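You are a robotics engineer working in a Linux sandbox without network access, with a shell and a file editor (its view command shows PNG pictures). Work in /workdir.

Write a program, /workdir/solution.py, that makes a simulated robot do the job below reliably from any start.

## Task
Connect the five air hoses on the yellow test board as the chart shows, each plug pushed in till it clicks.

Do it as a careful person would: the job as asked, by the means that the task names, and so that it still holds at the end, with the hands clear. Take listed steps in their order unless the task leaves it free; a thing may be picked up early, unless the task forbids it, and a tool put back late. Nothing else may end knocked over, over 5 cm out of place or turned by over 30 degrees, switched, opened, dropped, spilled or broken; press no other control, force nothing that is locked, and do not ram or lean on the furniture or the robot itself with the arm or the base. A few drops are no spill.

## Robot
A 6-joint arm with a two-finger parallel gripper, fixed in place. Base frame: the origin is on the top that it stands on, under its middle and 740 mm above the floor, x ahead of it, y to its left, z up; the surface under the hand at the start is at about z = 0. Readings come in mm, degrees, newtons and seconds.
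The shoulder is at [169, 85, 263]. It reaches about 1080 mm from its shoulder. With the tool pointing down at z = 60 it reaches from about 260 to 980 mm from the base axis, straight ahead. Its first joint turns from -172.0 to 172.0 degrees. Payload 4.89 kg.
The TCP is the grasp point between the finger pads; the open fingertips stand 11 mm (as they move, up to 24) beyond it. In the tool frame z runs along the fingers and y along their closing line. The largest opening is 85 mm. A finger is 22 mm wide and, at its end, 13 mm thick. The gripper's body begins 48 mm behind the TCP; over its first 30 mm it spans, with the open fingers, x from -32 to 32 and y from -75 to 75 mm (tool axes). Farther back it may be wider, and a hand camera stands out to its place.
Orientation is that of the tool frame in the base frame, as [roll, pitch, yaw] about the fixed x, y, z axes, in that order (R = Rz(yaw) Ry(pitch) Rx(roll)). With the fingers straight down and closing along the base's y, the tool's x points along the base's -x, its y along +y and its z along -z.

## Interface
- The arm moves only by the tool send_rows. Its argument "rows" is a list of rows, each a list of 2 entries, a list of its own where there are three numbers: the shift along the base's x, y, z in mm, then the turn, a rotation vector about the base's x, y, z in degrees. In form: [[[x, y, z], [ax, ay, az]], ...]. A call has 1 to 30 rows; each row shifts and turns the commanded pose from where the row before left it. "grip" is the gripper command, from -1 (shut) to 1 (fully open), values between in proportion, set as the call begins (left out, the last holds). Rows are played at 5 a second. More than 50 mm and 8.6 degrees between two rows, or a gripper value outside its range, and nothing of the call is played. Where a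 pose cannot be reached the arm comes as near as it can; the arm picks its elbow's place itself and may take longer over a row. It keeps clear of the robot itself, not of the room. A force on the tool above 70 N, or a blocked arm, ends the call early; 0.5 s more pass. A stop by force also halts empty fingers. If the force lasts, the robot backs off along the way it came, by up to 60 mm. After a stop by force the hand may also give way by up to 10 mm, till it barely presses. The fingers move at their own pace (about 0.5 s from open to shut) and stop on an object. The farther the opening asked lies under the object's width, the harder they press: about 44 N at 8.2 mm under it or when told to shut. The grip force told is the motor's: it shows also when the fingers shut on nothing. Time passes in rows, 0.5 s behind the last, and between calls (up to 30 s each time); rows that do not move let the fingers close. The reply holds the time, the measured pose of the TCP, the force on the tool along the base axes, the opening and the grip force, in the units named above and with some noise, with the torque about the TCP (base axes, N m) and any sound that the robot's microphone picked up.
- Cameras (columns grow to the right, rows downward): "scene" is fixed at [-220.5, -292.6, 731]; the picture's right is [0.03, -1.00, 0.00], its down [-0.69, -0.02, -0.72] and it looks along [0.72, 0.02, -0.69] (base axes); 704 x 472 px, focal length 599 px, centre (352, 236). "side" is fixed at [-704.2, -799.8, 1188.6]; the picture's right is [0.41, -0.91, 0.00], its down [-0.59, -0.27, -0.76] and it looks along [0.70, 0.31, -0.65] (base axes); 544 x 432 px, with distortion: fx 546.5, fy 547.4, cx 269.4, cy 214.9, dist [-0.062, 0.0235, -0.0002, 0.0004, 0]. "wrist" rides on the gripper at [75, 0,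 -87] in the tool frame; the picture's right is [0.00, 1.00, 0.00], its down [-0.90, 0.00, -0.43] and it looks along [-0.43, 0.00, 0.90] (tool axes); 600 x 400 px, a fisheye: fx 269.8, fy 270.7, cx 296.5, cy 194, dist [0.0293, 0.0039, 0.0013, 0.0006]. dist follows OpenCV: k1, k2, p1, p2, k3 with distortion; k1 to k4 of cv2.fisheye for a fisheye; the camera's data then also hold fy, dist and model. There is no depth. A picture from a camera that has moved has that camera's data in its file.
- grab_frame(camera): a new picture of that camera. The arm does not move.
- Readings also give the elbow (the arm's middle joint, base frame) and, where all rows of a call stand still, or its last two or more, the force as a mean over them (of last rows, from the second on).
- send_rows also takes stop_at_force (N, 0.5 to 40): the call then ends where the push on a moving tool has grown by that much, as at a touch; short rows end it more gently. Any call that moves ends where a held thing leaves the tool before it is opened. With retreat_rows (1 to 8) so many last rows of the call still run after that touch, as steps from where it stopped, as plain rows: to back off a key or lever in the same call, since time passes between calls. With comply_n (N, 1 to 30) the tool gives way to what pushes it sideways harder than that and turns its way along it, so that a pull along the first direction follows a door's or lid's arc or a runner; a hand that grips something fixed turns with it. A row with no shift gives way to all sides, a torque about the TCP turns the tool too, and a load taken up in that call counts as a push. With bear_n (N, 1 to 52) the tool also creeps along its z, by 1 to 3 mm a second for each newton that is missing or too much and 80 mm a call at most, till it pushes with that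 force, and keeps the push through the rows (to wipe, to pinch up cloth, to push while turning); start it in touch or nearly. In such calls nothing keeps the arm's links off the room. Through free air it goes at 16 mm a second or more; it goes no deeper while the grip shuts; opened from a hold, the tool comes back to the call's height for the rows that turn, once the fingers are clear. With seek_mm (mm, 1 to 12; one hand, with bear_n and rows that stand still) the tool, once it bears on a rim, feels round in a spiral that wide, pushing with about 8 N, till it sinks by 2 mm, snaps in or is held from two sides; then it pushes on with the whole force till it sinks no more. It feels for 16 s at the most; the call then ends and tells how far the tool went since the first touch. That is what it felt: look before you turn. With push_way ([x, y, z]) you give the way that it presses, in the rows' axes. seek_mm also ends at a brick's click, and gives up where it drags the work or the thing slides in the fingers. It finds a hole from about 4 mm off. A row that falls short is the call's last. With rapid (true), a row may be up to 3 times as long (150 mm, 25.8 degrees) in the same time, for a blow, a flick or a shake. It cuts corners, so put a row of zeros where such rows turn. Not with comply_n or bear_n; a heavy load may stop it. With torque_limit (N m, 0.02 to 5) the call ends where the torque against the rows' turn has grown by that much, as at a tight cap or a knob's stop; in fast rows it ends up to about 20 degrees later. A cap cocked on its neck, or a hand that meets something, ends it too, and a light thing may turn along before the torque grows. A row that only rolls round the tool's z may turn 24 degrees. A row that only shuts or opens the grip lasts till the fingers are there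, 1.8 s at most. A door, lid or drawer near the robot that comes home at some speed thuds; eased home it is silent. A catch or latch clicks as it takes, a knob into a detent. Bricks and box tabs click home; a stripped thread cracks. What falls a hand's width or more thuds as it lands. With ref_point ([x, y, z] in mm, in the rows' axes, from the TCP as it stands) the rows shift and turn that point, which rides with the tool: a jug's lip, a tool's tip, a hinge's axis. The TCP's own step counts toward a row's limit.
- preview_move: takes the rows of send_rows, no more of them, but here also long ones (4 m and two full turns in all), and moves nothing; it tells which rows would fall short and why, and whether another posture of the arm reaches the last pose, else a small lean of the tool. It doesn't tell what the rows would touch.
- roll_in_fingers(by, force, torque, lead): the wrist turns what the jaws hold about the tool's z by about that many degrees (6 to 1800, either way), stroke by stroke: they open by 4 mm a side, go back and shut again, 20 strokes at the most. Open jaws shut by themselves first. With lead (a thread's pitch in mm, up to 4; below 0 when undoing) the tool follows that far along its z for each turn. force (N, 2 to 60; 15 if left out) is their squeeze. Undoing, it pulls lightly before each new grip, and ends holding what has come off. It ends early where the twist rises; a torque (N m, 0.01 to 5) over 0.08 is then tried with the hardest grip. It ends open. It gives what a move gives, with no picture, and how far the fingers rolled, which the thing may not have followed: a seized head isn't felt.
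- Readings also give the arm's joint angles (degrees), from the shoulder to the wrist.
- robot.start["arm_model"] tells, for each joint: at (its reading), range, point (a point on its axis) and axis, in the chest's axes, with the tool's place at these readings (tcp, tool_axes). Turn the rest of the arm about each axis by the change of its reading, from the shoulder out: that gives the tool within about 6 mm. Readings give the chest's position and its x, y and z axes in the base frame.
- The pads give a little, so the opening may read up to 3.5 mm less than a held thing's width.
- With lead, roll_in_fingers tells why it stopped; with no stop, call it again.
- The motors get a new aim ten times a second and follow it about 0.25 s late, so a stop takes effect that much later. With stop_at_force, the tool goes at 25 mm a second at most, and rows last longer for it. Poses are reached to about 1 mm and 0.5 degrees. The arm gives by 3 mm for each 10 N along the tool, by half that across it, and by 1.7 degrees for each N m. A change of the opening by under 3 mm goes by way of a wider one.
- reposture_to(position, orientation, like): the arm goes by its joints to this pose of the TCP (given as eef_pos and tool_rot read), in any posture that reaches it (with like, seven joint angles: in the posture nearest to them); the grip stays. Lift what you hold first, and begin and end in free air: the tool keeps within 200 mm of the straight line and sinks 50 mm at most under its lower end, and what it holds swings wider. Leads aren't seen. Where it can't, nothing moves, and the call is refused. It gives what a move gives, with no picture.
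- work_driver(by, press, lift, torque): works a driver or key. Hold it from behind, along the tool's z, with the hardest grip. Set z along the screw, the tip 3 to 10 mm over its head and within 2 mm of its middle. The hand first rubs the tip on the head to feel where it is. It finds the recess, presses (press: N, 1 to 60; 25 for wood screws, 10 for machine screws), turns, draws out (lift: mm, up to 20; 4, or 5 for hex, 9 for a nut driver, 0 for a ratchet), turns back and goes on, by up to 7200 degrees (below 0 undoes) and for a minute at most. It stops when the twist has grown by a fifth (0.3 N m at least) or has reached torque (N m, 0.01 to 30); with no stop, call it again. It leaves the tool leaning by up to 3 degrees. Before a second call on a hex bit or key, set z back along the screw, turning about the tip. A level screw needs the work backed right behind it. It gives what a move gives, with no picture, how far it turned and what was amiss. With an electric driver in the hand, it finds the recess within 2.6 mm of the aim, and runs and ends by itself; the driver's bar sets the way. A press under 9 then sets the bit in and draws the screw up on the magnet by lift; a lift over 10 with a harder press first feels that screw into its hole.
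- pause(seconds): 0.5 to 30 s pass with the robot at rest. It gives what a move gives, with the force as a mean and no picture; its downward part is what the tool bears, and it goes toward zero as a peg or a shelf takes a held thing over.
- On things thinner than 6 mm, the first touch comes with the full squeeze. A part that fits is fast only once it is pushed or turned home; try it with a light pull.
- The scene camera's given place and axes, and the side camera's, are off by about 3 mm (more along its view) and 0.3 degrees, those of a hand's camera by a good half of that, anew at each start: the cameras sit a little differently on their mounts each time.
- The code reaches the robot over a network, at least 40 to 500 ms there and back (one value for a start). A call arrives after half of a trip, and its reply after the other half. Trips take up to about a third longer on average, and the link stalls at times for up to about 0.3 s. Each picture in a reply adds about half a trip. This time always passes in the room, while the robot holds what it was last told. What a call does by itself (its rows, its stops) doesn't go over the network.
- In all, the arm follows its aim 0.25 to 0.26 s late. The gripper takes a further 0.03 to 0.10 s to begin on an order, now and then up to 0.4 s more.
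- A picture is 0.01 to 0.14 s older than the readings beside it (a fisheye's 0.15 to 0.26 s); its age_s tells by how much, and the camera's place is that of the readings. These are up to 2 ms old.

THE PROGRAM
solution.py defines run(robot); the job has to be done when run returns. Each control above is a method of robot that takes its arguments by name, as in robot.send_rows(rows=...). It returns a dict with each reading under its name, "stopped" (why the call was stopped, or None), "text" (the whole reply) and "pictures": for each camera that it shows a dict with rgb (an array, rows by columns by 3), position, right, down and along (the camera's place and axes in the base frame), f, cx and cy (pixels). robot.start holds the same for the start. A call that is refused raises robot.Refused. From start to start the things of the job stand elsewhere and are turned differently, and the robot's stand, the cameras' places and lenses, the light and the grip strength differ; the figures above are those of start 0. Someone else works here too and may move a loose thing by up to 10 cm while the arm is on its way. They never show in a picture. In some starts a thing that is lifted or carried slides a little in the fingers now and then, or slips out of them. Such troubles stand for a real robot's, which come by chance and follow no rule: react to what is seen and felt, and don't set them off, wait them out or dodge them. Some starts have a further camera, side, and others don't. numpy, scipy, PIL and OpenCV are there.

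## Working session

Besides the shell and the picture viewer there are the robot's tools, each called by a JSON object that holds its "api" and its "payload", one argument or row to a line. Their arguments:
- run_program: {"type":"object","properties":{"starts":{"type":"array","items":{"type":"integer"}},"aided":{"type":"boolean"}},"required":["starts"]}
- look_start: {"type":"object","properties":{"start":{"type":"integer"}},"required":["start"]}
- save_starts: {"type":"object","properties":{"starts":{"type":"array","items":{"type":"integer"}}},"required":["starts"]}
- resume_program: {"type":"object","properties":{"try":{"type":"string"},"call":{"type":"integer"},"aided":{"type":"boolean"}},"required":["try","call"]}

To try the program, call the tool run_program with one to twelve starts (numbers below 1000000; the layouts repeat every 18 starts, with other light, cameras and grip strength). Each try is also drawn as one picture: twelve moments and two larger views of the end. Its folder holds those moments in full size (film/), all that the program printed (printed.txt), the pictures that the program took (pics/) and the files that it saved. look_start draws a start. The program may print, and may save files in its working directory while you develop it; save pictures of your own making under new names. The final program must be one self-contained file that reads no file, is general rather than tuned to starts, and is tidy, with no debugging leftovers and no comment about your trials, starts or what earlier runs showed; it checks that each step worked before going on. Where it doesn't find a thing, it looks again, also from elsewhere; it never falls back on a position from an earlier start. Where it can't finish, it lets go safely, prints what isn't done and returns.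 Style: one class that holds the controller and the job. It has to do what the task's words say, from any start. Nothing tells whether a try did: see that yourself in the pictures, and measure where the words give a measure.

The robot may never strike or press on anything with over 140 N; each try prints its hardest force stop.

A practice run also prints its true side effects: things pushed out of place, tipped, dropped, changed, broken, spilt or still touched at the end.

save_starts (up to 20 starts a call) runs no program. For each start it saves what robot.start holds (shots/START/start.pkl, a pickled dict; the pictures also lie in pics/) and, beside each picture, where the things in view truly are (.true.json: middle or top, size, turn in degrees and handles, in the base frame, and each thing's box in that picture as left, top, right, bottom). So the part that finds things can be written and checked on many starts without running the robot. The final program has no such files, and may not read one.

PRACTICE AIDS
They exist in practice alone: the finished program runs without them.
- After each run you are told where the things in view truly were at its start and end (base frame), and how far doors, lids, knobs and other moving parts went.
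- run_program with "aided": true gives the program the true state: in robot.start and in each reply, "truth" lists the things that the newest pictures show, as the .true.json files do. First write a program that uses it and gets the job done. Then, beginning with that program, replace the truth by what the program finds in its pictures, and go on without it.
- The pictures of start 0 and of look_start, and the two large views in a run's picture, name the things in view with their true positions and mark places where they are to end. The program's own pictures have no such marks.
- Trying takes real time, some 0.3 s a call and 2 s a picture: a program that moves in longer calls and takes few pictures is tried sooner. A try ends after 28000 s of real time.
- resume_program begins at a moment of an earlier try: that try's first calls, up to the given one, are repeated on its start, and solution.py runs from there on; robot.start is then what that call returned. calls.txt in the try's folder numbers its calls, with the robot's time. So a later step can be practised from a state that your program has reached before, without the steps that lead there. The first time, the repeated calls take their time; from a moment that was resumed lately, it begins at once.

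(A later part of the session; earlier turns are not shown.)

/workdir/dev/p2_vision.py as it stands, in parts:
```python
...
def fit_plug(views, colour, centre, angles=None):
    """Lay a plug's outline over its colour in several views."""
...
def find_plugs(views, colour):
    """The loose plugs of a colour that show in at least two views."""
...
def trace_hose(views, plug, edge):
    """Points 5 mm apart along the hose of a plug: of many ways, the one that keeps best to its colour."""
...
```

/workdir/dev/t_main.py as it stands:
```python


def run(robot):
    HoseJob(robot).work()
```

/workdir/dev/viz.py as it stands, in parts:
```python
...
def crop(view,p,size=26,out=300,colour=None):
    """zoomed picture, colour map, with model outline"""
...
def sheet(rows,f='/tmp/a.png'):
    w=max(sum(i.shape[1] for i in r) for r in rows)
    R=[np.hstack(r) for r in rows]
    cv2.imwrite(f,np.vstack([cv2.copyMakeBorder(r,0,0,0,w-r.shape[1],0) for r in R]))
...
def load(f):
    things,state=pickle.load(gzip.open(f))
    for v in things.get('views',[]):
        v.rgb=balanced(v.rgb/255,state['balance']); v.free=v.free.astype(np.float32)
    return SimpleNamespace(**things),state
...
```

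```bash
cat /tmp/bash_jobs.1000/083b9e10196e/stdout /tmp/bash_jobs.1000/083b9e10196e/stderr
```

```text
409
267
take 171
old found 167 of 171 false 0 mean [0.35 0.15 0.13] sd [1.67 1.24 0.69] >2.5: 18 >4: 16
mid found 161 of 171 false 0 mean [0.38 0.15 0.17] sd [1.68 1.26 0.66] >2.5: 18 >4: 16
new found 161 of 171 false 0 mean [0.38 0.15 0.17] sd [1.68 1.26 0.66] >2.5: 18 >4: 16
survey 318
   false old 025_start18/k0243_survey.pkl orange [-212.65   19.49   30.34]
   false old 026_start58/k0386_survey.pkl orange [-204.06   42.93   36.76]
   false old 026_start69/k0175_survey.pkl orange [-204.53   79.03   33.05]
   false old 021_start14/k0633_survey.pkl orange [-210.     20.3    28.06]
   false old 024_start27/k0249_survey.pkl orange [-315.21 -143.45    4.59]
   false old 025_start18/k0172_survey.pkl orange [-212.41   18.99   31.02]
   false old 025_start28/k0033_survey.pkl orange [-253.61   13.01   34.85]
   false old 026_start67/k0040_survey.pkl orange [-197.14   41.14   43.07]
   false old 026_start69/k0107_survey.pkl orange [-199.08   76.22   41.03]
old found 544 of 607 false 9 mean [0.48 0.28 0.2 ] sd [1.56 0.66 1.41] >2.5: 79 >4: 30
   false mid 024_start20/k0245_survey.pkl orange [-210.61   19.22   30.02]
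   false mid 026_start50/k0105_survey.pkl orange [-209.73   20.29   29.18]
   false mid 026_start58/k0386_survey.pkl orange [-203.86   42.63   37.07]
   false mid 026_start69/k0175_survey.pkl orange [-204.61   79.04   33.37]
   false mid 021_start14/k0188_survey.pkl orange [-211.69   20.65   28.7 ]
   false mid 025_start18/k0172_survey.pkl orange [-213.98   19.5    30.31]
mid found 561 of 607 false 6 mean [0.49 0.28 0.16] sd [1.54 0.64 1.38] >2.5: 85 >4: 28
   false new 024_start20/k0245_survey.pkl orange [-211.02   19.74   29.34]
   false new 026_start50/k0105_survey.pkl orange [-210.32   20.56   28.93]
   false new 026_start58/k0386_survey.pkl orange [-203.93   42.79   36.94]
   false new 026_start69/k0175_survey.pkl orange [-204.33   78.93   33.58]
   false new 021_start14/k0188_survey.pkl orange [-211.79   20.85   28.61]
   false new 025_start18/k0172_survey.pkl orange [-217.74   20.83   28.35]
new found 561 of 607 false 6 mean [0.49 0.28 0.16] sd [1.54 0.64 1.38] >2.5: 84 >4: 28

real	18m28.636s
user	35m22.938s
sys	0m25.249s
```

```bash
cd /workdir/dev; cat > o46.py <<'E'
from viz import *
R=sum([pickle.load(open(f'/tmp/r44_take{i}.pkl','rb')) for i in (0,1)],[])
rows=[]
for f,c,P,out,G in R:
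    if out['old'] and out['old'][0][1] and not out['new'][0][1]:
        T,s=load(f); pl=fit_plug(T.views,c,T.plug.centre,T.plug.angles); print(f,c,pl.centre,np.array(pl.errors),pl.grow,pl.stub,out['old'][0][2])
        rows.append(sum([list(crop(v,pl,34,190)) for v in T.views],[]))
sheet(rows)
for f in ('024_start20/k0245_survey.pkl','026_start50/k0105_survey.pkl','026_start58/k0386_survey.pkl','026_start69/k0175_survey.pkl','021_start14/k0188_survey.pkl','025_start18/k0172_survey.pkl'):
    T,s=load('../runs/'+f); print(f,[(p.centre.round(),round(trace_hose(T.views,p,-274)[1],2)) for p in find_plugs(T.views,'orange')])
E
python3 o46.py
```

```text
../runs/024_start27/k0707_take.pkl orange [227.23 -52.04  14.49] [0.33 0.35 0.17] 0.7441653052856236 1.0 0.23002269766465203
../runs/025_start19/k0647_take.pkl orange [223.12 -56.7   15.46] [0.19 0.37 0.15] 1.0576943272379096 0.84148705 0.24703056126243195
../runs/025_start45/k0921_take.pkl orange [222.92 -53.41  16.2 ] [0.18 0.32 0.17] 0.6346939102588883 1.0 0.22464629505168576
../runs/021_start16/k0869_take.pkl orange [-191.06  -45.05   11.94] [0.22 0.33 0.51] 0.46137015959432015 0.9788031 0.20096254259922233
../runs/021_start9/k0923_take.pkl orange [224.07 -52.62  15.85] [0.36 0.13 0.12] 0.4156359429310094 1.0 0.21735872718638247
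../runs/026_start50/k0986_take.pkl orange [223.85 -54.1   16.82] [0.44 0.18 0.2 ] 0.8393621845651101 0.86509943 0.2502511572246615
024_start20/k0245_survey.pkl [(array([-162., -154.,    7.]), np.float64(0.69)), (array([212., -93.,   8.]), np.float64(0.7)), (array([-212.,   20.,   29.]), np.float64(0.02))]
026_start50/k0105_survey.pkl [(array([-117., -215.,    8.]), np.float64(0.63)), (array([ 256., -147.,    7.]), np.float64(0.62)), (array([-211.,   21.,   28.]), np.float64(0.05))]
026_start58/k0386_survey.pkl [(array([ -74., -255.,    9.]), np.float64(0.71)), (array([ 296., -168.,    6.]), np.float64(0.71)), (array([-204.,   42.,   37.]), np.float64(0.04))]
026_start69/k0175_survey.pkl [(array([  52., -160.,   12.]), np.float64(0.74)), (array([-327., -185.,    6.]), np.float64(0.73)), (array([-204.,   79.,   34.]), np.float64(-0.02))]
021_start14/k0188_survey.pkl [(array([-117., -215.,    8.]), np.float64(0.63)), (array([-213.,   21.,   28.]), np.float64(0.03)), (array([ 256., -147.,    6.]), np.float64(0.63))]
025_start18/k0172_survey.pkl [(array([ 248., -204.,    6.]), np.float64(0.67)), (array([-130., -228.,    7.]), np.float64(0.67)), (array([-219.,   21.,   28.]), np.float64(0.05))]
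```

View /tmp/a.png

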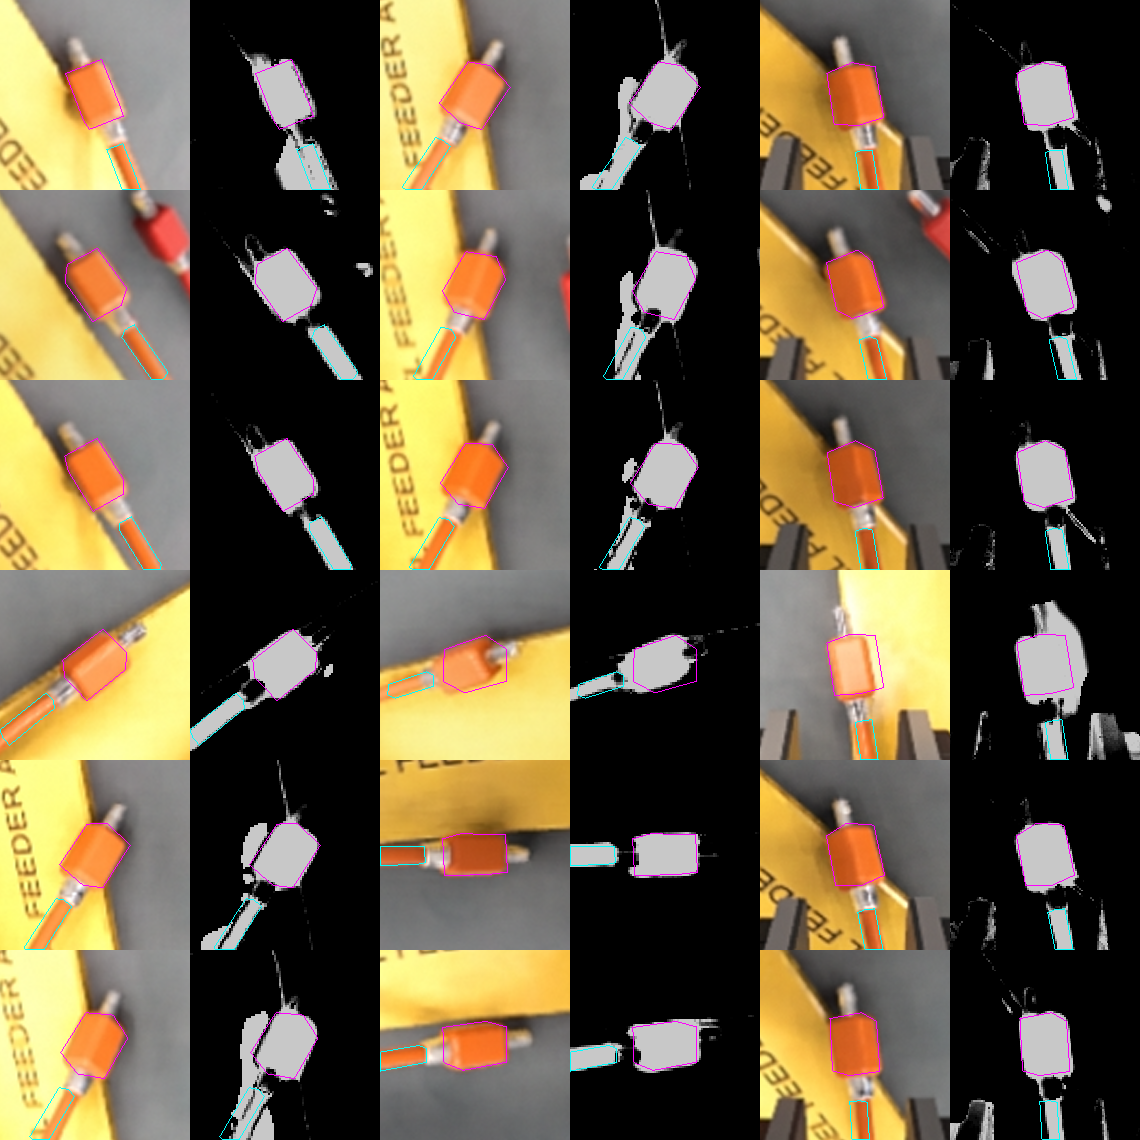

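```bash
cd /workdir/dev; wc -l p1_head.py p2_vision.py p3_ctrl.py p4_job.py t_main.py; cat p2_vision.py
```

```text
   369 p1_head.py
   305 p2_vision.py
   331 p3_ctrl.py
   852 p4_job.py
     4 t_main.py
  1861 total


def pixel_rays(view, pixels):
    """Unit sight lines through pixels of the fisheye."""
    xy = (np.asarray(pixels, float) - view.centre) / view.focal
    radius = np.maximum(np.linalg.norm(xy, axis=-1, keepdims=True), 1e-9)
    angle, k = radius, view.dist
    for _ in range(4):
        s = angle * angle
        angle = radius / (1 + s * (k[0] + s * (k[1] + s * (k[2] + s * k[3]))))
    return np.concatenate([xy / radius * np.sin(angle), np.cos(angle)], -1) @ view.axes


def board_pixels(view):
    """1 where the view shows the board, whose yellow is that of the yellow hose."""
    if "board" not in view.colours:
        rays = pixel_rays(view, np.indices(view.free.shape)[::-1].transpose(1, 2, 0))
        places = view.position + rays * ((view.position[2] - 5) / np.maximum(-rays[..., 2:], 1e-3))
        view.colours["board"] = (box_distance(places, BOARD_PARTS[0]) < 3).astype(np.float32)
    return view.colours["board"]


def small_holes(mask, area):
    """1 in the holes of a mask that have fewer pixels than this."""
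    _, labels, stats, _ = cv2.connectedComponentsWithStats((~mask).astype(np.uint8), connectivity=4)
    return (stats[labels, cv2.CC_STAT_AREA] < area) & ~mask


def colour_map(view, colour):
    """For each pixel, from 0 to 1, how clearly it has a hose's colour.

    Glare turns all warm colours pale yellow, so it is given to the one that borders on it.
    """
    if colour not in view.colours:
        maps = {name: hue_map(view, hues, 0.17, 0.35) for name, hues in HUES.items()}
        red, green, blue = cv2.split(view.rgb)
        glare = ramp(red, 0.93, 0.98) * ramp(green, 0.8, 0.9)
        votes = {name: sum(cv2.GaussianBlur(maps[name] * (1 - glare), (0, 0), blur) for blur in (1.5, 5))
                 for name in ("red", "orange", "yellow")}
        most = np.maximum.reduce(list(votes.values()))
        for name, vote in votes.items():
            tint = ramp(red - blue, 0.06, 0.16) * (vote == most)
            maps[name] += glare * ramp(most, 0.003, 0.01) * (tint - maps[name])
        for name, shown in maps.items():
            shown[small_holes(shown > 0.9, 600) & (view.rgb.max(2) > 0.96)] = 1
        view.colours.update(maps)
    return view.colours[colour]


def telling_pixels(view, colour):
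    """1 where a hose of this colour would stand out if it were there."""
    return view.free * (1 - board_pixels(view)) if colour == "yellow" else view.free


def presence(views, colour, points):
    """For each point, from 0 to 1, how surely a hose of this colour is there: all views must agree."""
    least, seen = np.ones(points.shape[:-1]), np.zeros(points.shape[:-1], bool)
    for view in views:
        telling = sample(view, telling_pixels(view, colour), points) > 0.9
        least = np.where(telling, np.minimum(least, sample(view, colour_map(view, colour), points)), least)
        seen |= telling
    return least * seen


def touched_volume(views, colour, centre, points):
    """For each set of points near a place: how many lie in, or just over, a hose of this colour."""
    step, low = 2.0, np.r_[centre[:2] - 44, max(centre[2] - 20, 3)]
    shape = np.array([45, 45, 20])
    taken = presence(views, colour, low + step * np.indices(shape).transpose(1, 2, 3, 0)) > 0.5
    cells = np.clip(np.round((points - 2 * UP - low) / step).astype(int), 0, shape - 1)
    return taken[cells[..., 0], cells[..., 1], cells[..., 2]].sum(-1)


def find_table_edge(views):
    """The y at which the table's colour ends in front of the board."""
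    grid = level_grid((-200, 200), (-420, -120), 0, 3)
    colours = median_filter(np.concatenate([sample(view, view.rgb, grid) for view in views], 1), (11, 1, 1))
    seen = np.concatenate([sample(view, view.free, grid) > 0.99 for view in views], 1)
    jumps = np.minimum(np.linalg.norm(colours[2:] - colours[:-2], axis=-1), 0.25) * seen[2:] * seen[:-2]
    return float(grid[1 + jumps.sum(1).argmax(), 0, 1])


def body_rays(view, colour):
    """Sight lines to the patches of a colour that are as thick and as short as a plug's body."""
    mask = colour_map(view, colour) * telling_pixels(view, colour) > 0.5
    depth = cv2.distanceTransform((mask | small_holes(mask, 120)).astype(np.uint8), cv2.DIST_L2, cv2.DIST_MASK_PRECISE)
    peaks = np.argwhere((depth == cv2.dilate(depth, np.ones((7, 7)))) & (depth > 1.9))
    scales = (view.position[2] - 15) / np.maximum(-pixel_rays(view, peaks[:, ::-1])[:, 2], 0.05) / view.focal[0]
    margin, middles = 60, set()
    padded = np.pad(depth, margin)
    for (row, column), scale in zip(peaks, scales):
        patch = padded[row:row + 2 * margin + 1, column:column + 2 * margin + 1]
        if 5.0 < depth[row, column] * scale < 13:
            labels = cv2.connectedComponents((patch > 0.75 * depth[row, column]).astype(np.uint8))[1]
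            core = labels == labels[margin, margin]
            pixels = np.argwhere(core)[:, ::-1] + (column - margin, row - margin)
            if patch[core].max() == depth[row, column] and np.ptp(pixels, axis=0).max() * scale < 22:
                middles.add(tuple(pixels.mean(0)))
    return [pixel_rays(view, middle) for middle in sorted(middles)]


def body_shift(view, colour, centre, axis):
    """How far a plug lies along its axis from where it is thought to be, and how well it shows (up to 1)."""
    step = 0.25
    sight = sight_line(view, centre)
    across = unit(np.cross(sight, axis))
    face = centre + BODY_HALF[1] * np.cross(across, axis)
    points = face + np.arange(-29, 29.1, step)[:, None, None] * axis + np.array([-1.5, 0, 1.5])[:, None] * across
    profile = 2 * sample(view, colour_map(view, colour), points).mean(1) - 1
    pattern = np.where(np.abs(np.arange(-16, 16.1, step)) < BODY_HALF[0] + 0.4, 1.0, -1.0)
    scores = np.correlate(profile, pattern) / len(pattern)
    shifts = np.arange(-13, 13.1, step)
    return shifts[scores > scores.max() - 0.02].mean() + 1.5 * np.tan(np.arcsin(sight @ axis)), scores.max()


def collar_rise(view, colour, mouth):
    """How far the plug in a socket stands above its seat, by its bare collar, and how well that shows (up to 1)."""
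    step = 0.2
    front = unit((view.position - mouth) * (1, 1, 0))
    heights, sides = np.arange(-13, 23.1, step)[:, None, None], np.arange(-5, 5.1, step)[:, None]
    points = mouth + 4 * front + (COLLAR + heights) * UP + sides * np.cross(UP, front)
    image = 2 * sample(view, colour_map(view, colour), points) - 1
    pattern = np.outer(np.where(np.abs(np.arange(-9, 9.1, step)) < 4, -1, 1), np.ones(15)).astype(np.float32)
    scores = cv2.matchTemplate(image, pattern, cv2.TM_CCORR) / pattern.size
    rows = np.nonzero(scores > scores.max() - 0.06)[0]
    return step * rows.mean() - 4, scores.max()


def plug_axes(azimuth, dip, roll):
    """A plug's axes as columns: toward its tip, then across its flats."""
    return Rotation.from_euler("ZYX", [azimuth, dip, roll], degrees=True).as_matrix()


def ray_gap(rays, offset, axes, half):
    """How far sight lines pass outside a box whose middle lies at this offset from the eye."""
    normals = unit(np.cross((rays @ axes)[:, None], np.eye(3)))
    return (np.abs(normals @ (offset @ axes)) - np.abs(normals) @ half).max(1)


def plug_gaps(view, rays, v):
    """For a plug's middle and angles: how far sight lines pass its body, its stub of hose and its metal parts."""
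    axes = plug_axes(*v[3:6])

    def rod(start, end, radius):
        offset = v[:3] + axes[:, 0] * (start + end) / 2 - view.position
        return ray_gap(rays, offset, axes, np.array([(end - start) / 2 - radius, 0, 0])) - radius

    return (ray_gap(rays, v[:3] - view.position, axes, BODY_HALF - 2) - 2, rod(TAIL - 22, TAIL, HOSE_RADIUS),
            rod(TAIL, TIP, 4.0))


def plug_pixels(view, colour, v):
    """The pixels round a plug that tell of its outline: their sight lines, their colour and their size."""
    scale = np.linalg.norm(v[:3] - view.position) / view.focal[0]
    reach = np.arange(-int(36 / scale), int(36 / scale) + 1, max(1, int(0.7 / scale)))
    pixels = np.round(project(view, v[:3])).astype(int) + np.stack(np.meshgrid(reach, reach), -1).reshape(-1, 2)
    pixels = pixels[((pixels >= 0) & (pixels < view.free.shape[::-1])).all(1)]
    at = (pixels[:, 1], pixels[:, 0])
    rays = pixel_rays(view, pixels)
    body, stub, metal = plug_gaps(view, rays, v)
    hidden = sum(colour_map(view, other)[at] for other in HUES if other not in (colour, "yellow")) > 0.3
    from_middle = np.linalg.norm(np.cross(rays, v[:3] - view.position), axis=1)
    stub_end = np.linalg.norm(np.cross(sight_line(view, v[:3]), plug_axes(*v[3:6])[:, 0])) * (12 - TAIL)
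    useful = (body < 5) | ((np.minimum(stub, metal) < 4) & (from_middle < stub_end))
    useful &= (telling_pixels(view, colour)[at] > 0.5) & ~hidden & ~((metal < 0.5) & (body < 1))
    useful &= (view.rgb[at].min(1) < 0.9) | (colour_map(view, colour)[at] > 0.9)
    return rays[useful], colour_map(view, colour)[at][useful], scale


def aim_plug(views, colour, centre):
    """The azimuth and dip in which a plug points, from where its hose shows."""
    angles = np.array(list(product(range(0, 360, 5), range(-24, 85, 6))), float)
    points = centre + heading(*angles.T)[:, None] * np.array([-23, -27, -31, -35, -15, 17])[:, None]
    weights = np.array([1, 1, 1, 0.5, -0.7, -0.7])
    score = sum(sample(view, cv2.blur(colour_map(view, colour), (3, 3)), points) @ weights for view in views)
    return angles[score.argmax()]


def fit_plug(views, colour, centre, angles=None):
    """Lay a plug's outline over its colour in several views."""
    views = [view for view in views if sample(view, view.free, centre) > 0.5]
    if len(views) < 2:
        return None
    v = np.r_[centre, np.r_[aim_plug(views, colour, centre), 0] if angles is None else angles, 0]
    for _ in range(3):
        patches = [plug_pixels(view, colour, v) for view in views]

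        def misfits(change):
            w = v + change
            gaps = [np.minimum(*plug_gaps(view, rays, w)[:2]) - w[6] for view, (rays, _, _) in zip(views, patches)]
            return [(1 - np.tanh(gap / (0.3 + 0.6 * scale))) / 2 - seen
                    for gap, (_, seen, scale) in zip(gaps, patches)]

        def residuals(change):
            return np.concatenate(misfits(change) + [(v + change)[5:] / (25, 0.5), change[:5] / 30])

        change = least_squares(residuals, np.zeros(7), x_scale=[1, 1, 1, 5, 5, 10, 0.5], max_nfev=8, ftol=1e-3).x
        errors = [np.sqrt(np.mean(error ** 2)) if len(error) > 20 else 1.0 for error in misfits(change)]
        v = v + change
    axis = heading(*v[3:5])
    behind = v[:3] + axis * np.arange(TAIL - 16, TAIL - 3, 2.0)[:, None]
    stub = np.mean([sample(view, colour_map(view, colour), behind) for view in views])
    sound = max(errors) < 0.3 and abs(v[6]) < 2 and stub > 0.4
    return SimpleNamespace(colour=colour, centre=v[:3], angles=v[3:6], axis=axis, sound=sound, bare=False, errors=errors, grow=v[6], stub=stub)


def find_plugs(views, colour):
    """The loose plugs of a colour that show in at least two views."""
    sightings = [(view, ray) for view in views for ray in body_rays(view, colour)]
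    places = []
    for (first, a), (second, b) in combinations(sightings, 2):
        if first is second or a @ b > 0.99:
            continue
        s, t = np.linalg.lstsq(np.stack([a, -b], 1), second.position - first.position, rcond=None)[0]
        near, far = first.position + s * a, second.position + t * b
        place = (near + far) / 2
        fixed = (any(np.hypot(*(place - mouth)[:2]) < 10 for mouth in SOCKETS.values())
                 or box_distance(place, BOARD_PARTS.transpose(1, 0, 2)).min() < 2)
        if np.linalg.norm(near - far) < 5 and 1 < place[2] < 75 and place[1] < 105 and not fixed:
            places.append((a @ b, place))
    plugs, tried = [], []
    for _, place in sorted(places, key=lambda entry: entry[0]):
        if all(np.linalg.norm(place - other) > 10 for other in tried):
            tried.append(place)
            plug = fit_plug(views, colour, place)
            if plug and plug.sound and all(np.linalg.norm(plug.centre - other.centre) > 10 for other in plugs):
                plugs.append(plug)
    return plugs


def trace_hose(views, plug, edge):
    """Points 5 mm apart along the hose of a plug: of many ways, the one that keeps best to its colour."""
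    ridges = [cv2.GaussianBlur(cv2.morphologyEx(colour_map(view, plug.colour), cv2.MORPH_TOPHAT, np.ones((13, 13))),
                               (0, 0), 1.2) for view in views]
    bends = spread((0, 4, -4, 9, -9, 16, -16), (0, 7, -7, 16, -16)).T
    paths, angles, scores = (plug.centre + TAIL * plug.axis)[None, None], (plug.angles[:2] * (1, -1))[None], np.zeros(1)
    for _ in range(int(HOSE_LENGTH / 5)):
        parents = np.repeat(np.arange(len(paths)), len(bends))
        angles = (angles[:, None] + bends).reshape(-1, 2)
        points = paths[parents, -1] + 5 * heading(angles[:, 0] + 180, angles[:, 1])
        sunk = (points[:, 2] < HOSE_RADIUS) & (points[:, 1] > edge)
        points[sunk, 2], angles[sunk, 1] = HOSE_RADIUS, 0
        seen = np.array([sample(view, view.free, points) for view in views])
        shown = np.array([sample(view, ridge, points) for view, ridge in zip(views, ridges)])
        scores = scores[parents] + ((shown * seen).sum(0) / (seen.sum(0) + 0.5)) ** 2
        scores -= np.tile((bends ** 2).sum(1) / 1500, len(paths)) + np.abs(points[:, 2]) / 600 + (angles[:, 1] / 100) ** 2
        order = np.argsort(-scores)
        cells = np.round(np.c_[points / (2, 2, 4), angles / (8, 20)])[order]
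        kept = order[np.sort(np.unique(cells, axis=0, return_index=True)[1])[:250]]
        paths = np.concatenate([paths[parents[kept]], points[kept, None]], 1)
        angles, scores = angles[kept], scores[kept]
    return paths[0], scores[0] / paths.shape[1]


def find_hose(views, colour, edge):
    """The plugs of a loose hose that show, each told where the other end lies, and the line of that hose."""
    traces = [(*trace_hose(views, plug, edge), plug) for plug in find_plugs(views, colour)]
    traces = sorted((trace for trace in traces if trace[1] > 0.08), key=lambda trace: -trace[1])[:2]
    plugs = [plug for _, _, plug in traces]
    for (line, _, plug), other in zip(traces, plugs[::-1]):
        plug.far_end = line[-1] if other is plug else other.centre
    return plugs, traces[0][0] if traces else None


def bare_stretches(colour, line):
    """Places near either end at which a hose itself may be pinched, told like plugs."""
    return [SimpleNamespace(colour=colour, centre=way[i] - 3 * UP, angles=(azimuth_of(axis), dip_of(axis)), bare=True,
                            far_end=way[-1])
            for way in (line, line[::-1]) for i in (5, 10, 15, 20) for axis in [way[i - 2] - way[i + 2]]]


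def drag_harm(line, place, far_end, edge):
    """How ill it is to draw a hose out from under this line, which slides along that hose toward its far end."""
    i = np.linalg.norm(line - place, axis=1).argmin()
    side = unit(np.cross(line[min(i + 4, len(line) - 1)] - line[max(i - 4, 0)], UP))
    shift = ((far_end - place) @ side) * side
    over_edge = np.clip(edge + 35 - line[:, 1].min() - shift[1], 0, max(-2 * shift[1], 0))
    onto_board = np.clip(line[:, 1].max() + shift[1] - BOARD_PARTS[0, 0, 1], 0, max(shift[1], 0))
    return 3 + np.linalg.norm(shift) / 5 + over_edge + onto_board / 2


def weakest_show(views, colour, stretch):
    """How well a hose shows, up to 1, at the spot of a stretch where it is most hidden."""
    side = unit(np.cross(stretch[-1] - stretch[0], UP))
    line = np.concatenate([np.linspace(start, end, 5) for start, end in zip(stretch, stretch[1:])])
    points = line[:, None] + np.arange(-1.5, 1.6, 0.5)[:, None] * side
    shows = [sample(view, colour_map(view, colour), points).max(1).min() for view in views
             if sample(view, view.free, line).min() > 0.9]
    return np.mean(shows) if shows else 0.0


def find_crossings(views, lines):
    """The places where one hose lies on another."""
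    crossings = []
    for (first, a), (second, b) in combinations(lines.items(), 2):
        gaps = cdist(a[:, :2], b[:, :2])
        count, labels = cv2.connectedComponents((gaps < 6).astype(np.uint8))
        for label in range(1, count):
            i, j = np.nonzero(labels == label)
            stretches = a[max(i.min() - 1, 0):i.max() + 2], b[max(j.min() - 1, 0):j.max() + 2]
            lead = weakest_show(views, first, stretches[0]) - weakest_show(views, second, stretches[1])
            if gaps[i, j].min() < 3.8:
                upper, lower = (first, second) if lead + (a[i, 2].mean() - b[j, 2].mean()) / 15 > 0 else (second, first)
                crossings.append(SimpleNamespace(upper=upper, lower=lower, place=a[i].mean(0), votes=(round(abs(float(lead)), 1), round(float((a[i, 2].mean() - b[j, 2].mean()) * np.sign(lead))))))
    return crossings
```

```bash
cd /workdir/dev; cat p1_head.py
```

```text
"""Connect the five air hoses on the yellow test board as the air plan chart shows.

Lengths are in mm, angles in degrees. Once the board is found, all places are in its frame: the origin lies
on the table under valve 3, x runs toward the lift cylinder, y toward the chart and z up.
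"""
from contextlib import contextmanager
from functools import cache
from itertools import combinations, product
from types import SimpleNamespace

import cv2
import numpy as np
from scipy.ndimage import gaussian_filter1d, median_filter, minimum_filter1d
from scipy.optimize import least_squares
from scipy.spatial.distance import cdist
from scipy.spatial.transform import Rotation

UP = np.array([0.0, 0.0, 1.0])
MOST_STEPS, MOST_SETBACKS = 80, 20

# The chart: which hose joins which valve to which port.
PLAN = {
    "yellow": ("valve 3", "VACUUM"),
    "green": ("valve 1", "SWING A"),
    "orange": ("valve 2", "SWING B"),
    "red": ("valve 4", "LIFT UP"),
    "blue": ("valve 5", "LIFT DOWN"),
}
# A connected hose is in the hand's way at the sockets of these others, so they come first.
COMES_AFTER = {"yellow": (), "green": ("yellow",), "orange": ("yellow", "green"), "red": (), "blue": ("red",)}
HUES = {"red": (-16, 11), "orange": (12, 30), "yellow": (33, 72), "green": (100, 170), "blue": (204, 230)}

# The board: the mouths of its sockets, and its solid parts as lowest and highest corners.
SOCKETS = {name: np.array(place, float) for name, place in {
    "valve 1": (-80, 0, 52), "valve 2": (-40, 0, 52), "valve 3": (0, 0, 52), "valve 4": (40, 0, 52),
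    "valve 5": (80, 0, 52), "SWING A": (-285, 59, 58), "SWING B": (-235, 59, 58), "VACUUM": (-150, 69, 48),
    "LIFT UP": (170, 59, 58), "LIFT DOWN": (275, 59, 58)}.items()}
BOARD_PARTS = np.array([
    [(-330, -47, 0), (330, 103, 6)], [(-110, -41, 0), (110, 49, 14)], [(-96, -38, 0), (96, 48, 44)],
    [(-310, 22, 0), (-210, 88, 50)], [(-210, 45, 0), (-190, 65, 38)], [(-174, 31, 0), (-126, 91, 40)],
    [(-126, 60, 0), (-88, 78, 32)], [(146, 24, 0), (299, 88, 50)], [(299, 50, 0), (330, 62, 34)]], float)
# The robot's own plate and the mast on it, in the base frame.
ROBOT_PLATE = np.array([(-120, -208, 0), (153, 140, 101)], float)
ROBOT_MAST, MAST_RADIUS = np.array([-80.0, -168.0]), 40.0

# A plug, along its axis from the middle of its square body toward the tip.
BODY_HALF = np.array([10.0, 7.0, 7.0])
TIP, TAIL = 23.0, -20.0
# How high over its socket's mouth a seated plug has the middle of its body, and that of its metal collar.
SEATED, COLLAR = 11.0, 26.7
# The tip's end, and how far from a socket's axis it is when it touches the socket's outside.
TIP_LEVER, TOUCH_GAP = 21.0, 10.8
HOSE_RADIUS, HOSE_LENGTH = 3.2, 340.0
# The free end of a hose hangs so far behind a plug that dips so much, and rests so far from a seated plug.
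HANG_REACH, HANG_DIP, LANDING_REACH = 160.0, 48.0, 265.0
# Seen from that plug it lies on one of these bearings, and drifts by one of these parts of the plug's turn.
BEARINGS, DRIFTS = np.arange(153.0, 394.0, 6.0), np.array([0.1, 0.3, 0.5, 0.7])
# To lay a hose down, its plug follows this path (reach, height, dip), which keeps the free end trailing.
TRAIL = 60.0
TRAILING_PATH = ((220, 255, 38), (305, 195, 28), (370, 130, 18), (410, 70, 9), (430, 16, 0))

# The hand: the reach of the fingertips, the opening for a pick, and balls (x, y, z, radius) round its body.
FINGER_REACH, FINGER_HALF_WIDTH, FINGER_THICK = 24.3, 11.0, 13.0
PICK_OPENING, BACK_OFF, TOOL_GIVE = 26.0, 55.0, 0.2
SLANTS, PINCH_SLANTS = (42.0, 49.0, 35.0, 56.0), (80.0, 90.0, 68.0)
HAND_BALLS = np.array([
    (0, 27, -28, 17), (0, -27, -28, 17), (0, 61, -42, 16), (0, -61, -42, 16), (0, 58, -68, 18), (0, -58, -68, 18),
    (0, 25, -65, 24), (0, -25, -65, 24), (0, 0, -75, 32), (0, 0, -105, 39), (0, 0, -135, 40), (0, 0, -165, 41),
    (0, 0, -200, 45), (0, 0, -242, 52), (0, 0, -270, 48), (85, 0, -100, 20), (55, 0, -114, 10),
    (-40, 0, -100, 25)], float)


def unit(v):
    return v / np.maximum(np.linalg.norm(v, axis=-1, keepdims=True), 1e-9)


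def heading(azimuth, dip=0.0):
    """The unit vector at this azimuth that dips so far below the level."""
    a, d = np.radians(azimuth), np.radians(dip)
    return np.stack(np.broadcast_arrays(np.cos(a) * np.cos(d), np.sin(a) * np.cos(d), -np.sin(d)), -1)


def azimuth_of(v):
    return np.degrees(np.arctan2(v[..., 1], v[..., 0]))


def dip_of(v):
    return np.degrees(np.arctan2(-v[2], np.hypot(v[0], v[1])))


def wrap(angle):
    return (angle + 180.0) % 360.0 - 180.0


def turn(axis, angle):
    return Rotation.from_rotvec(np.asarray(axis, float) * angle, degrees=True).as_matrix()


def tool_axes(azimuth, tilt):
    """Tool axes as columns: the camera on the side of the azimuth, the fingers swung toward it by the tilt."""
    x, z = heading(azimuth, -tilt), heading(azimuth, 90.0 - tilt)
    return np.stack([x, np.cross(z, x), z], -1)


def box_distance(points, box):
    """Signed distance of points from an upright box."""
    beyond = np.maximum(box[0] - points, points - box[1])
    return np.linalg.norm(np.maximum(beyond, 0), axis=-1) + np.minimum(beyond.max(-1), 0)


def ramp(value, low, high):
    return np.clip((value - low) / (high - low), 0, 1)


def spread(*options):
    """All combinations of some options, one array for each."""
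    return np.array(list(product(*options)), float).T


def finger_lead(slant, lift):
    """How far past a plug's middle slanting fingers may end, so that they won't meet the rim of its socket."""
    return np.minimum(7.5 - (2.7 - lift) * np.tan(np.radians(np.minimum(slant, max(SLANTS)))), 5)


def usual_hold(slant):
    """How a plug sits in fingers that slant so much against it."""
    axis, back = heading(0, slant - 90), heading(0, slant)
    return SimpleNamespace(place=FINGER_REACH * UP - finger_lead(slant, -2) * axis + 2 * back, slant=slant)


def corrected_hold(hold, offset, lean):
    """The hold of an upright plug whose tip stands farther toward the hand, and which leans so much that way."""
    shift = (offset - TIP_LEVER * np.sin(np.radians(lean))) * tool_axes(0, -hold.slant)[0]
    return SimpleNamespace(**{**vars(hold), "place": hold.place + shift, "slant": hold.slant + lean})


def held_pose(hold, centre, azimuth, dip):
    """The tool pose that has a held plug at this place, dipping so far, the camera toward the azimuth."""
    rotation = tool_axes(azimuth, 90 - hold.slant - dip)
    return centre - rotation @ hold.place, rotation


def socket_pose(hold, socket, azimuth, depth):
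    """The tool pose that has a held plug upright, its tip so deep in a socket."""
    return held_pose(hold, SOCKETS[socket] + (TIP - depth) * UP, azimuth, 90.0)


def hanging_place(spot, facing, height):
    """Where to hold a plug so that the other end of its hose hangs over a spot."""
    return spot * (1, 1, 0) + HANG_REACH * heading(facing) + np.multiply.outer(height, UP)


def landing_spot(socket, bearing):
    return SOCKETS[socket] * (1, 1, 0) + LANDING_REACH * heading(bearing)


def bearing_of(socket, place):
    return wrap(azimuth_of(place - SOCKETS[socket]) - 270) + 270


def drifted(socket, bearing, turns):
    """The bearings to which a free plug may slide as the other is turned over a socket; the board's edge stops it."""
    angle = np.degrees(np.arcsin((SOCKETS[socket][1] - BOARD_PARTS[0, 0, 1] + 10) / LANDING_REACH))
    stops = np.array([180 + angle, 360 - angle])
    at_board = np.abs(landing_spot(socket, stops)[:, 0]) < BOARD_PARTS[0, 1, 0]
    return np.clip(bearing + np.multiply.outer(turns, DRIFTS), *np.where(at_board, stops, BEARINGS[[0, -1]]))


def crowding(azimuth, trailing):
    """The cost of having the hand on the side to which the held hose trails."""
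    return np.maximum(85 - np.abs(wrap(azimuth - trailing)), 0) ** 2 / 200


def turning_cost(angle):
    """The cost of turning a plug so far that it drags the free end of its hose along."""
    return np.maximum(np.abs(angle) - 60, 0) ** 2 / 300


def hose_bow(socket, plug, axis):
    """Points along a hose that rises from a socket and bows over to a plug with this middle and axis."""
    start, end = SOCKETS[socket] + (SEATED - TAIL) * UP, plug + TAIL * axis
    t = np.linspace(0, 1, 24)[:, None]
    for handle in range(40, 260, 5):
        curve = ((1 - t) ** 3 * start + 3 * t * (1 - t) ** 2 * (start + handle * UP)
                 + 3 * t * t * (1 - t) * (end - handle * axis) + t ** 3 * end)
        if np.linalg.norm(np.diff(curve, axis=0), axis=1).sum() >= HOSE_LENGTH:
            break
    return curve


def hose_curtain(bow):
    """Points in and under a bow, where the hand could hook it, and how far the hose may stray from each."""
    top = bow[1::2]
    points = np.concatenate([top - drop * UP for drop in (0, 35, 70)])
    stray = np.tile(0.15 * np.maximum(top[:, 2] - 90, 0), 3)
    wanted = (points[:, 2] > 85) | (np.arange(len(points)) < len(top))
    return points[wanted], stray[wanted]


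def finger_points(opening, step=8.0):
    """Points in the outer ends of both fingers, in the tool frame."""
    def span(start, end):
        return np.linspace(start, end, 1 + int(np.ceil(abs(end - start) / step)))

    return np.array([(x, side * y, z) for side in (-1, 1) for y in span(opening / 2, opening / 2 + FINGER_THICK)
                     for x in span(-FINGER_HALF_WIDTH, FINGER_HALF_WIDTH) for z in span(FINGER_REACH, 1.0)])


def balanced(rgb, balance):
    """Take a colour cast out of a picture; overexposed values have none."""
    return np.ascontiguousarray(rgb * (balance - (balance - 1) * ramp(rgb, 0.7, 1)), np.float32)


def make_view(picture, balance=1.0):
    """A picture, with its colours balanced, and its camera in the base frame."""
    u, _, v = np.linalg.svd(np.array([picture["right"], picture["down"], picture["along"]], float))
    return SimpleNamespace(
        rgb=balanced(picture["rgb"] / 255, balance),
        position=np.array(picture["position"], float), axes=u @ v,
        focal=np.array([picture["f"], picture.get("fy", picture["f"])], float),
        centre=np.array([picture["cx"], picture["cy"]], float), fisheye=picture.get("model") == "fisheye",
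        dist=np.array(picture.get("dist", [0.0] * 5), float), colours={},
        free=np.ones(picture["rgb"].shape[:2], np.float32))


def placed_view(view, origin, axes, mount):
    """The view in another frame, with the camera's mounting error (shift and turn) taken out."""
    position = view.position + mount[:3] @ view.axes
    return SimpleNamespace(**{**vars(view), "position": (position - origin) @ axes,
                              "axes": turn(mount[3:], 1.0) @ view.axes @ axes})


def project(view, points):
    q = (np.asarray(points, float) - view.position) @ view.axes.T
    k = view.dist
    if view.fisheye:
        r = np.maximum(np.hypot(q[..., 0], q[..., 1]), 1e-9)
        angle = np.arctan2(r, q[..., 2])
        s = angle * angle
        gain = angle * (1 + s * (k[0] + s * (k[1] + s * (k[2] + s * k[3])))) / r
    else:
        depth = np.maximum(q[..., 2], 1e-3)
        s = np.minimum((q[..., 0] ** 2 + q[..., 1] ** 2) / depth ** 2, 1.0)
        gain = (1 + s * (k[0] + s * (k[1] + s * k[4]))) / depth
    return q[..., :2] * gain[..., None] * view.focal + view.centre


def sight_line(view, points):
    return unit(np.asarray(points, float) - view.position)


def sample(view, image, points):
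    """The values of an image of this view where the points appear; 0 outside it."""
    uv = np.clip(project(view, points), -9999, 9999).astype(np.float32)
    flat = uv.reshape(-1, 2)
    grid = np.concatenate([flat, np.zeros((-len(flat) % 1024, 2), np.float32)]).reshape(-1, 1024, 2)
    values = cv2.remap(image, grid, None, cv2.INTER_LINEAR)
    return values.reshape(-1, *image.shape[2:])[:len(flat)].reshape(uv.shape[:-1] + image.shape[2:])


def level_grid(x_range, y_range, z, step):
    x, y = np.meshgrid(np.arange(*x_range, step), np.arange(*y_range, step))
    return np.stack([x, y, np.full(x.shape, float(z))], -1)


def hue_map(view, hues, pale=0.25, full=0.45):
    """For each pixel, from 0 to 1, how clearly it has a hue in this range. Glare makes warm hues yellower."""
    if "hsv" not in view.colours:
        hue, saturation, value = cv2.split(cv2.cvtColor(view.rgb, cv2.COLOR_RGB2HSV))
        glare = np.maximum(view.rgb.min(2) - 0.25, 0) * ramp(value, 0.75, 0.97)
        view.colours["hsv"] = hue - 40 * glare * (hue < 90), saturation, value
    hue, saturation, value = view.colours["hsv"]
    inside = (hues[1] - hues[0]) / 2 - np.abs(wrap(hue - (hues[0] + hues[1]) / 2))
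    return (ramp(inside, -2, 2) * ramp(saturation, pale, full) * ramp(value, 0.08, 0.2)).astype(np.float32)


def spot_kernel(core, ring, step):
    """A filter that gives the mean over a disc less the mean over a ring round it."""
    half = int(np.ceil(ring[1] / step))
    r = np.hypot(*np.meshgrid(*[np.arange(-half, half + 1) * step] * 2))
    disc, band = ramp(core - r, -step, step), ramp(np.minimum(r - ring[0], ring[1] - r), -step, step)
    return (disc / disc.sum() - band / band.sum()).astype(np.float32)


def find_yellow_board(views, ruled_out):
    """The rough middle and direction (either way round) of the board, and how well it showed."""
    step = 10.0
    grid = level_grid((-1300, 1300), (-1300, 1300), 5, step)
    possible = np.hypot(grid[..., 0], grid[..., 1]) < 880
    for place in ruled_out:
        possible &= np.linalg.norm(grid - place, axis=-1) > 150
    yellow = sum(sample(view, cv2.blur(hue_map(view, (32, 64)) * view.free, (3, 3)), grid) for view in views)
    x, y = np.meshgrid(*[np.arange(-40, 41) * step] * 2)
    half = (BOARD_PARTS[0, 1] - BOARD_PARTS[0, 0]) / 2
    best = (0.0, None, None)
    for yaw in range(0, 180, 3):
        c, s, _ = heading(yaw)
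        out = np.maximum(np.abs(x * c + y * s) - half[0], np.abs(y * c - x * s) - half[1])
        kernel = ((out < 0) * 1.0 - (out >= 0) * (out < 40) * 0.5) / (out < 0).sum()
        score = cv2.filter2D(yellow, -1, kernel.astype(np.float32)) * possible
        peak = np.unravel_index(score.argmax(), score.shape)
        if score[peak] > best[0]:
            best = (float(score[peak]), grid[peak] * (1, 1, 0), float(yaw))
    return best


def match_board(view, middle, yaw):
    """Slide the board's plate and blocks over the yellow in a view from above: score (up to 1), origin and yaw."""
    step, reach, half = 3.0, 40, 170
    points = level_grid((-356, 357), (-72, 129), BOARD_PARTS[0, 1, 2], 8.0).reshape(-1, 3)
    for low, high in BOARD_PARTS[1:]:
        points[((points > low) & (points < high))[:, :2].all(1), 2] = high[2]
    bare = box_distance(points - UP, BOARD_PARTS[0]) < 0
    weights = np.where(bare, 1 / bare.sum(), -1 / (~bare).sum())
    yellow, span = cv2.blur(hue_map(view, (32, 64), 0.15, 0.3), (3, 3)), (-half * step, half * step)
    levels = {z: sample(view, yellow, level_grid(span, span, z, step) + middle) for z in set(points[:, 2])}
    best = (0.0, middle, yaw)
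    for guess in np.add.outer([yaw, yaw + 180], np.arange(-10, 10.1, 1.0)).ravel():
        cells = np.round(points @ turn(UP, guess).T / step).astype(int) + half
        total = sum(weight * levels[z][row - reach:row + reach + 1, column - reach:column + reach + 1]
                    for (column, row, _), z, weight in zip(cells, points[:, 2], weights))
        row, column = np.unravel_index(total.argmax(), total.shape)
        if total[row, column] > best[0]:
            best = (float(total[row, column]), middle + np.array([column - reach, row - reach, 0]) * step, guess)
    return best


def find_bore(view, mouth, radius):
    """The pixel of the dark bore in the blue ring of a socket that lies within a radius of this place, or None."""
    step = 0.25
    grid = level_grid((-radius - 6.5, radius + 6.6), (-radius - 6.5, radius + 6.6), 0, step)
    if sample(view, view.free, mouth + grid[::16, ::16]).min() < 0.5:
        return None
    rgb = sample(view, view.rgb, mouth + grid)
    blueness = (rgb[..., 2] - rgb[..., 0]) / (rgb[..., 2] + rgb[..., 0] + 0.08)
    score = cv2.filter2D(blueness, -1, -spot_kernel(3.2, (4.3, 6.0), step))
    score[np.hypot(grid[..., 0], grid[..., 1]) > radius] = 0
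    if score.max() < 0.1:
        return None
    weight = np.maximum(score - 0.85 * score.max(), 0)
    return project(view, mouth + (grid * weight[..., None]).sum((0, 1)) / weight.sum())


def fit_sockets(views, origin, yaw):
    """Fix the board and the hand camera's mounting by the bores: origin, yaw, mounting and the misses in pixels."""
    def placed(view, v):
        return placed_view(view, v[:3], turn(UP, v[3]), v[4:])

    def misses(v):
        return np.reshape([project(placed(view, v), mouth) - pixel for view, mouth, pixel in marks], (-1, 2))

    def misfit(v):
        return np.r_[misses(v).ravel() / 0.3, v[2] / 0.5, v[4:7] / (2.0, 2.0, 3.0), v[7:] / 0.2]

    fit = np.r_[origin, yaw, np.zeros(6)]
    for radius, tolerance in ((11.0, 8.0), (8.0, 4.0), (5.0, 2.0), (4.0, 2.0)):
        marks = [(view, mouth, find_bore(placed(view, fit), mouth, radius)) for view in views
                 for mouth in SOCKETS.values() if np.linalg.norm(placed(view, fit).position - mouth) < 300]
        marks = [mark for mark in marks if mark[2] is not None]
        fit = least_squares(misfit, fit, loss="cauchy", f_scale=tolerance, ftol=1e-5).x
    return fit[:3], fit[3], fit[4:], np.linalg.norm(misses(fit), axis=1)


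def free_pixels(view, opening):
    """1 where the hand camera sees past the hand and its lens's rim."""
    rows, columns = np.indices(view.rgb.shape[:2])
    right, down = (columns - view.centre[0]) / view.focal[0], (rows - view.centre[1]) / view.focal[1]
    hand = (down > 0.33) | ((down > 0.06) & (np.abs(right) < 0.11 + 0.0042 * opening + 0.55 * (down - 0.06)))
    return ((np.hypot(right, down) < 1.08) & ~hand).astype(np.float32)
```

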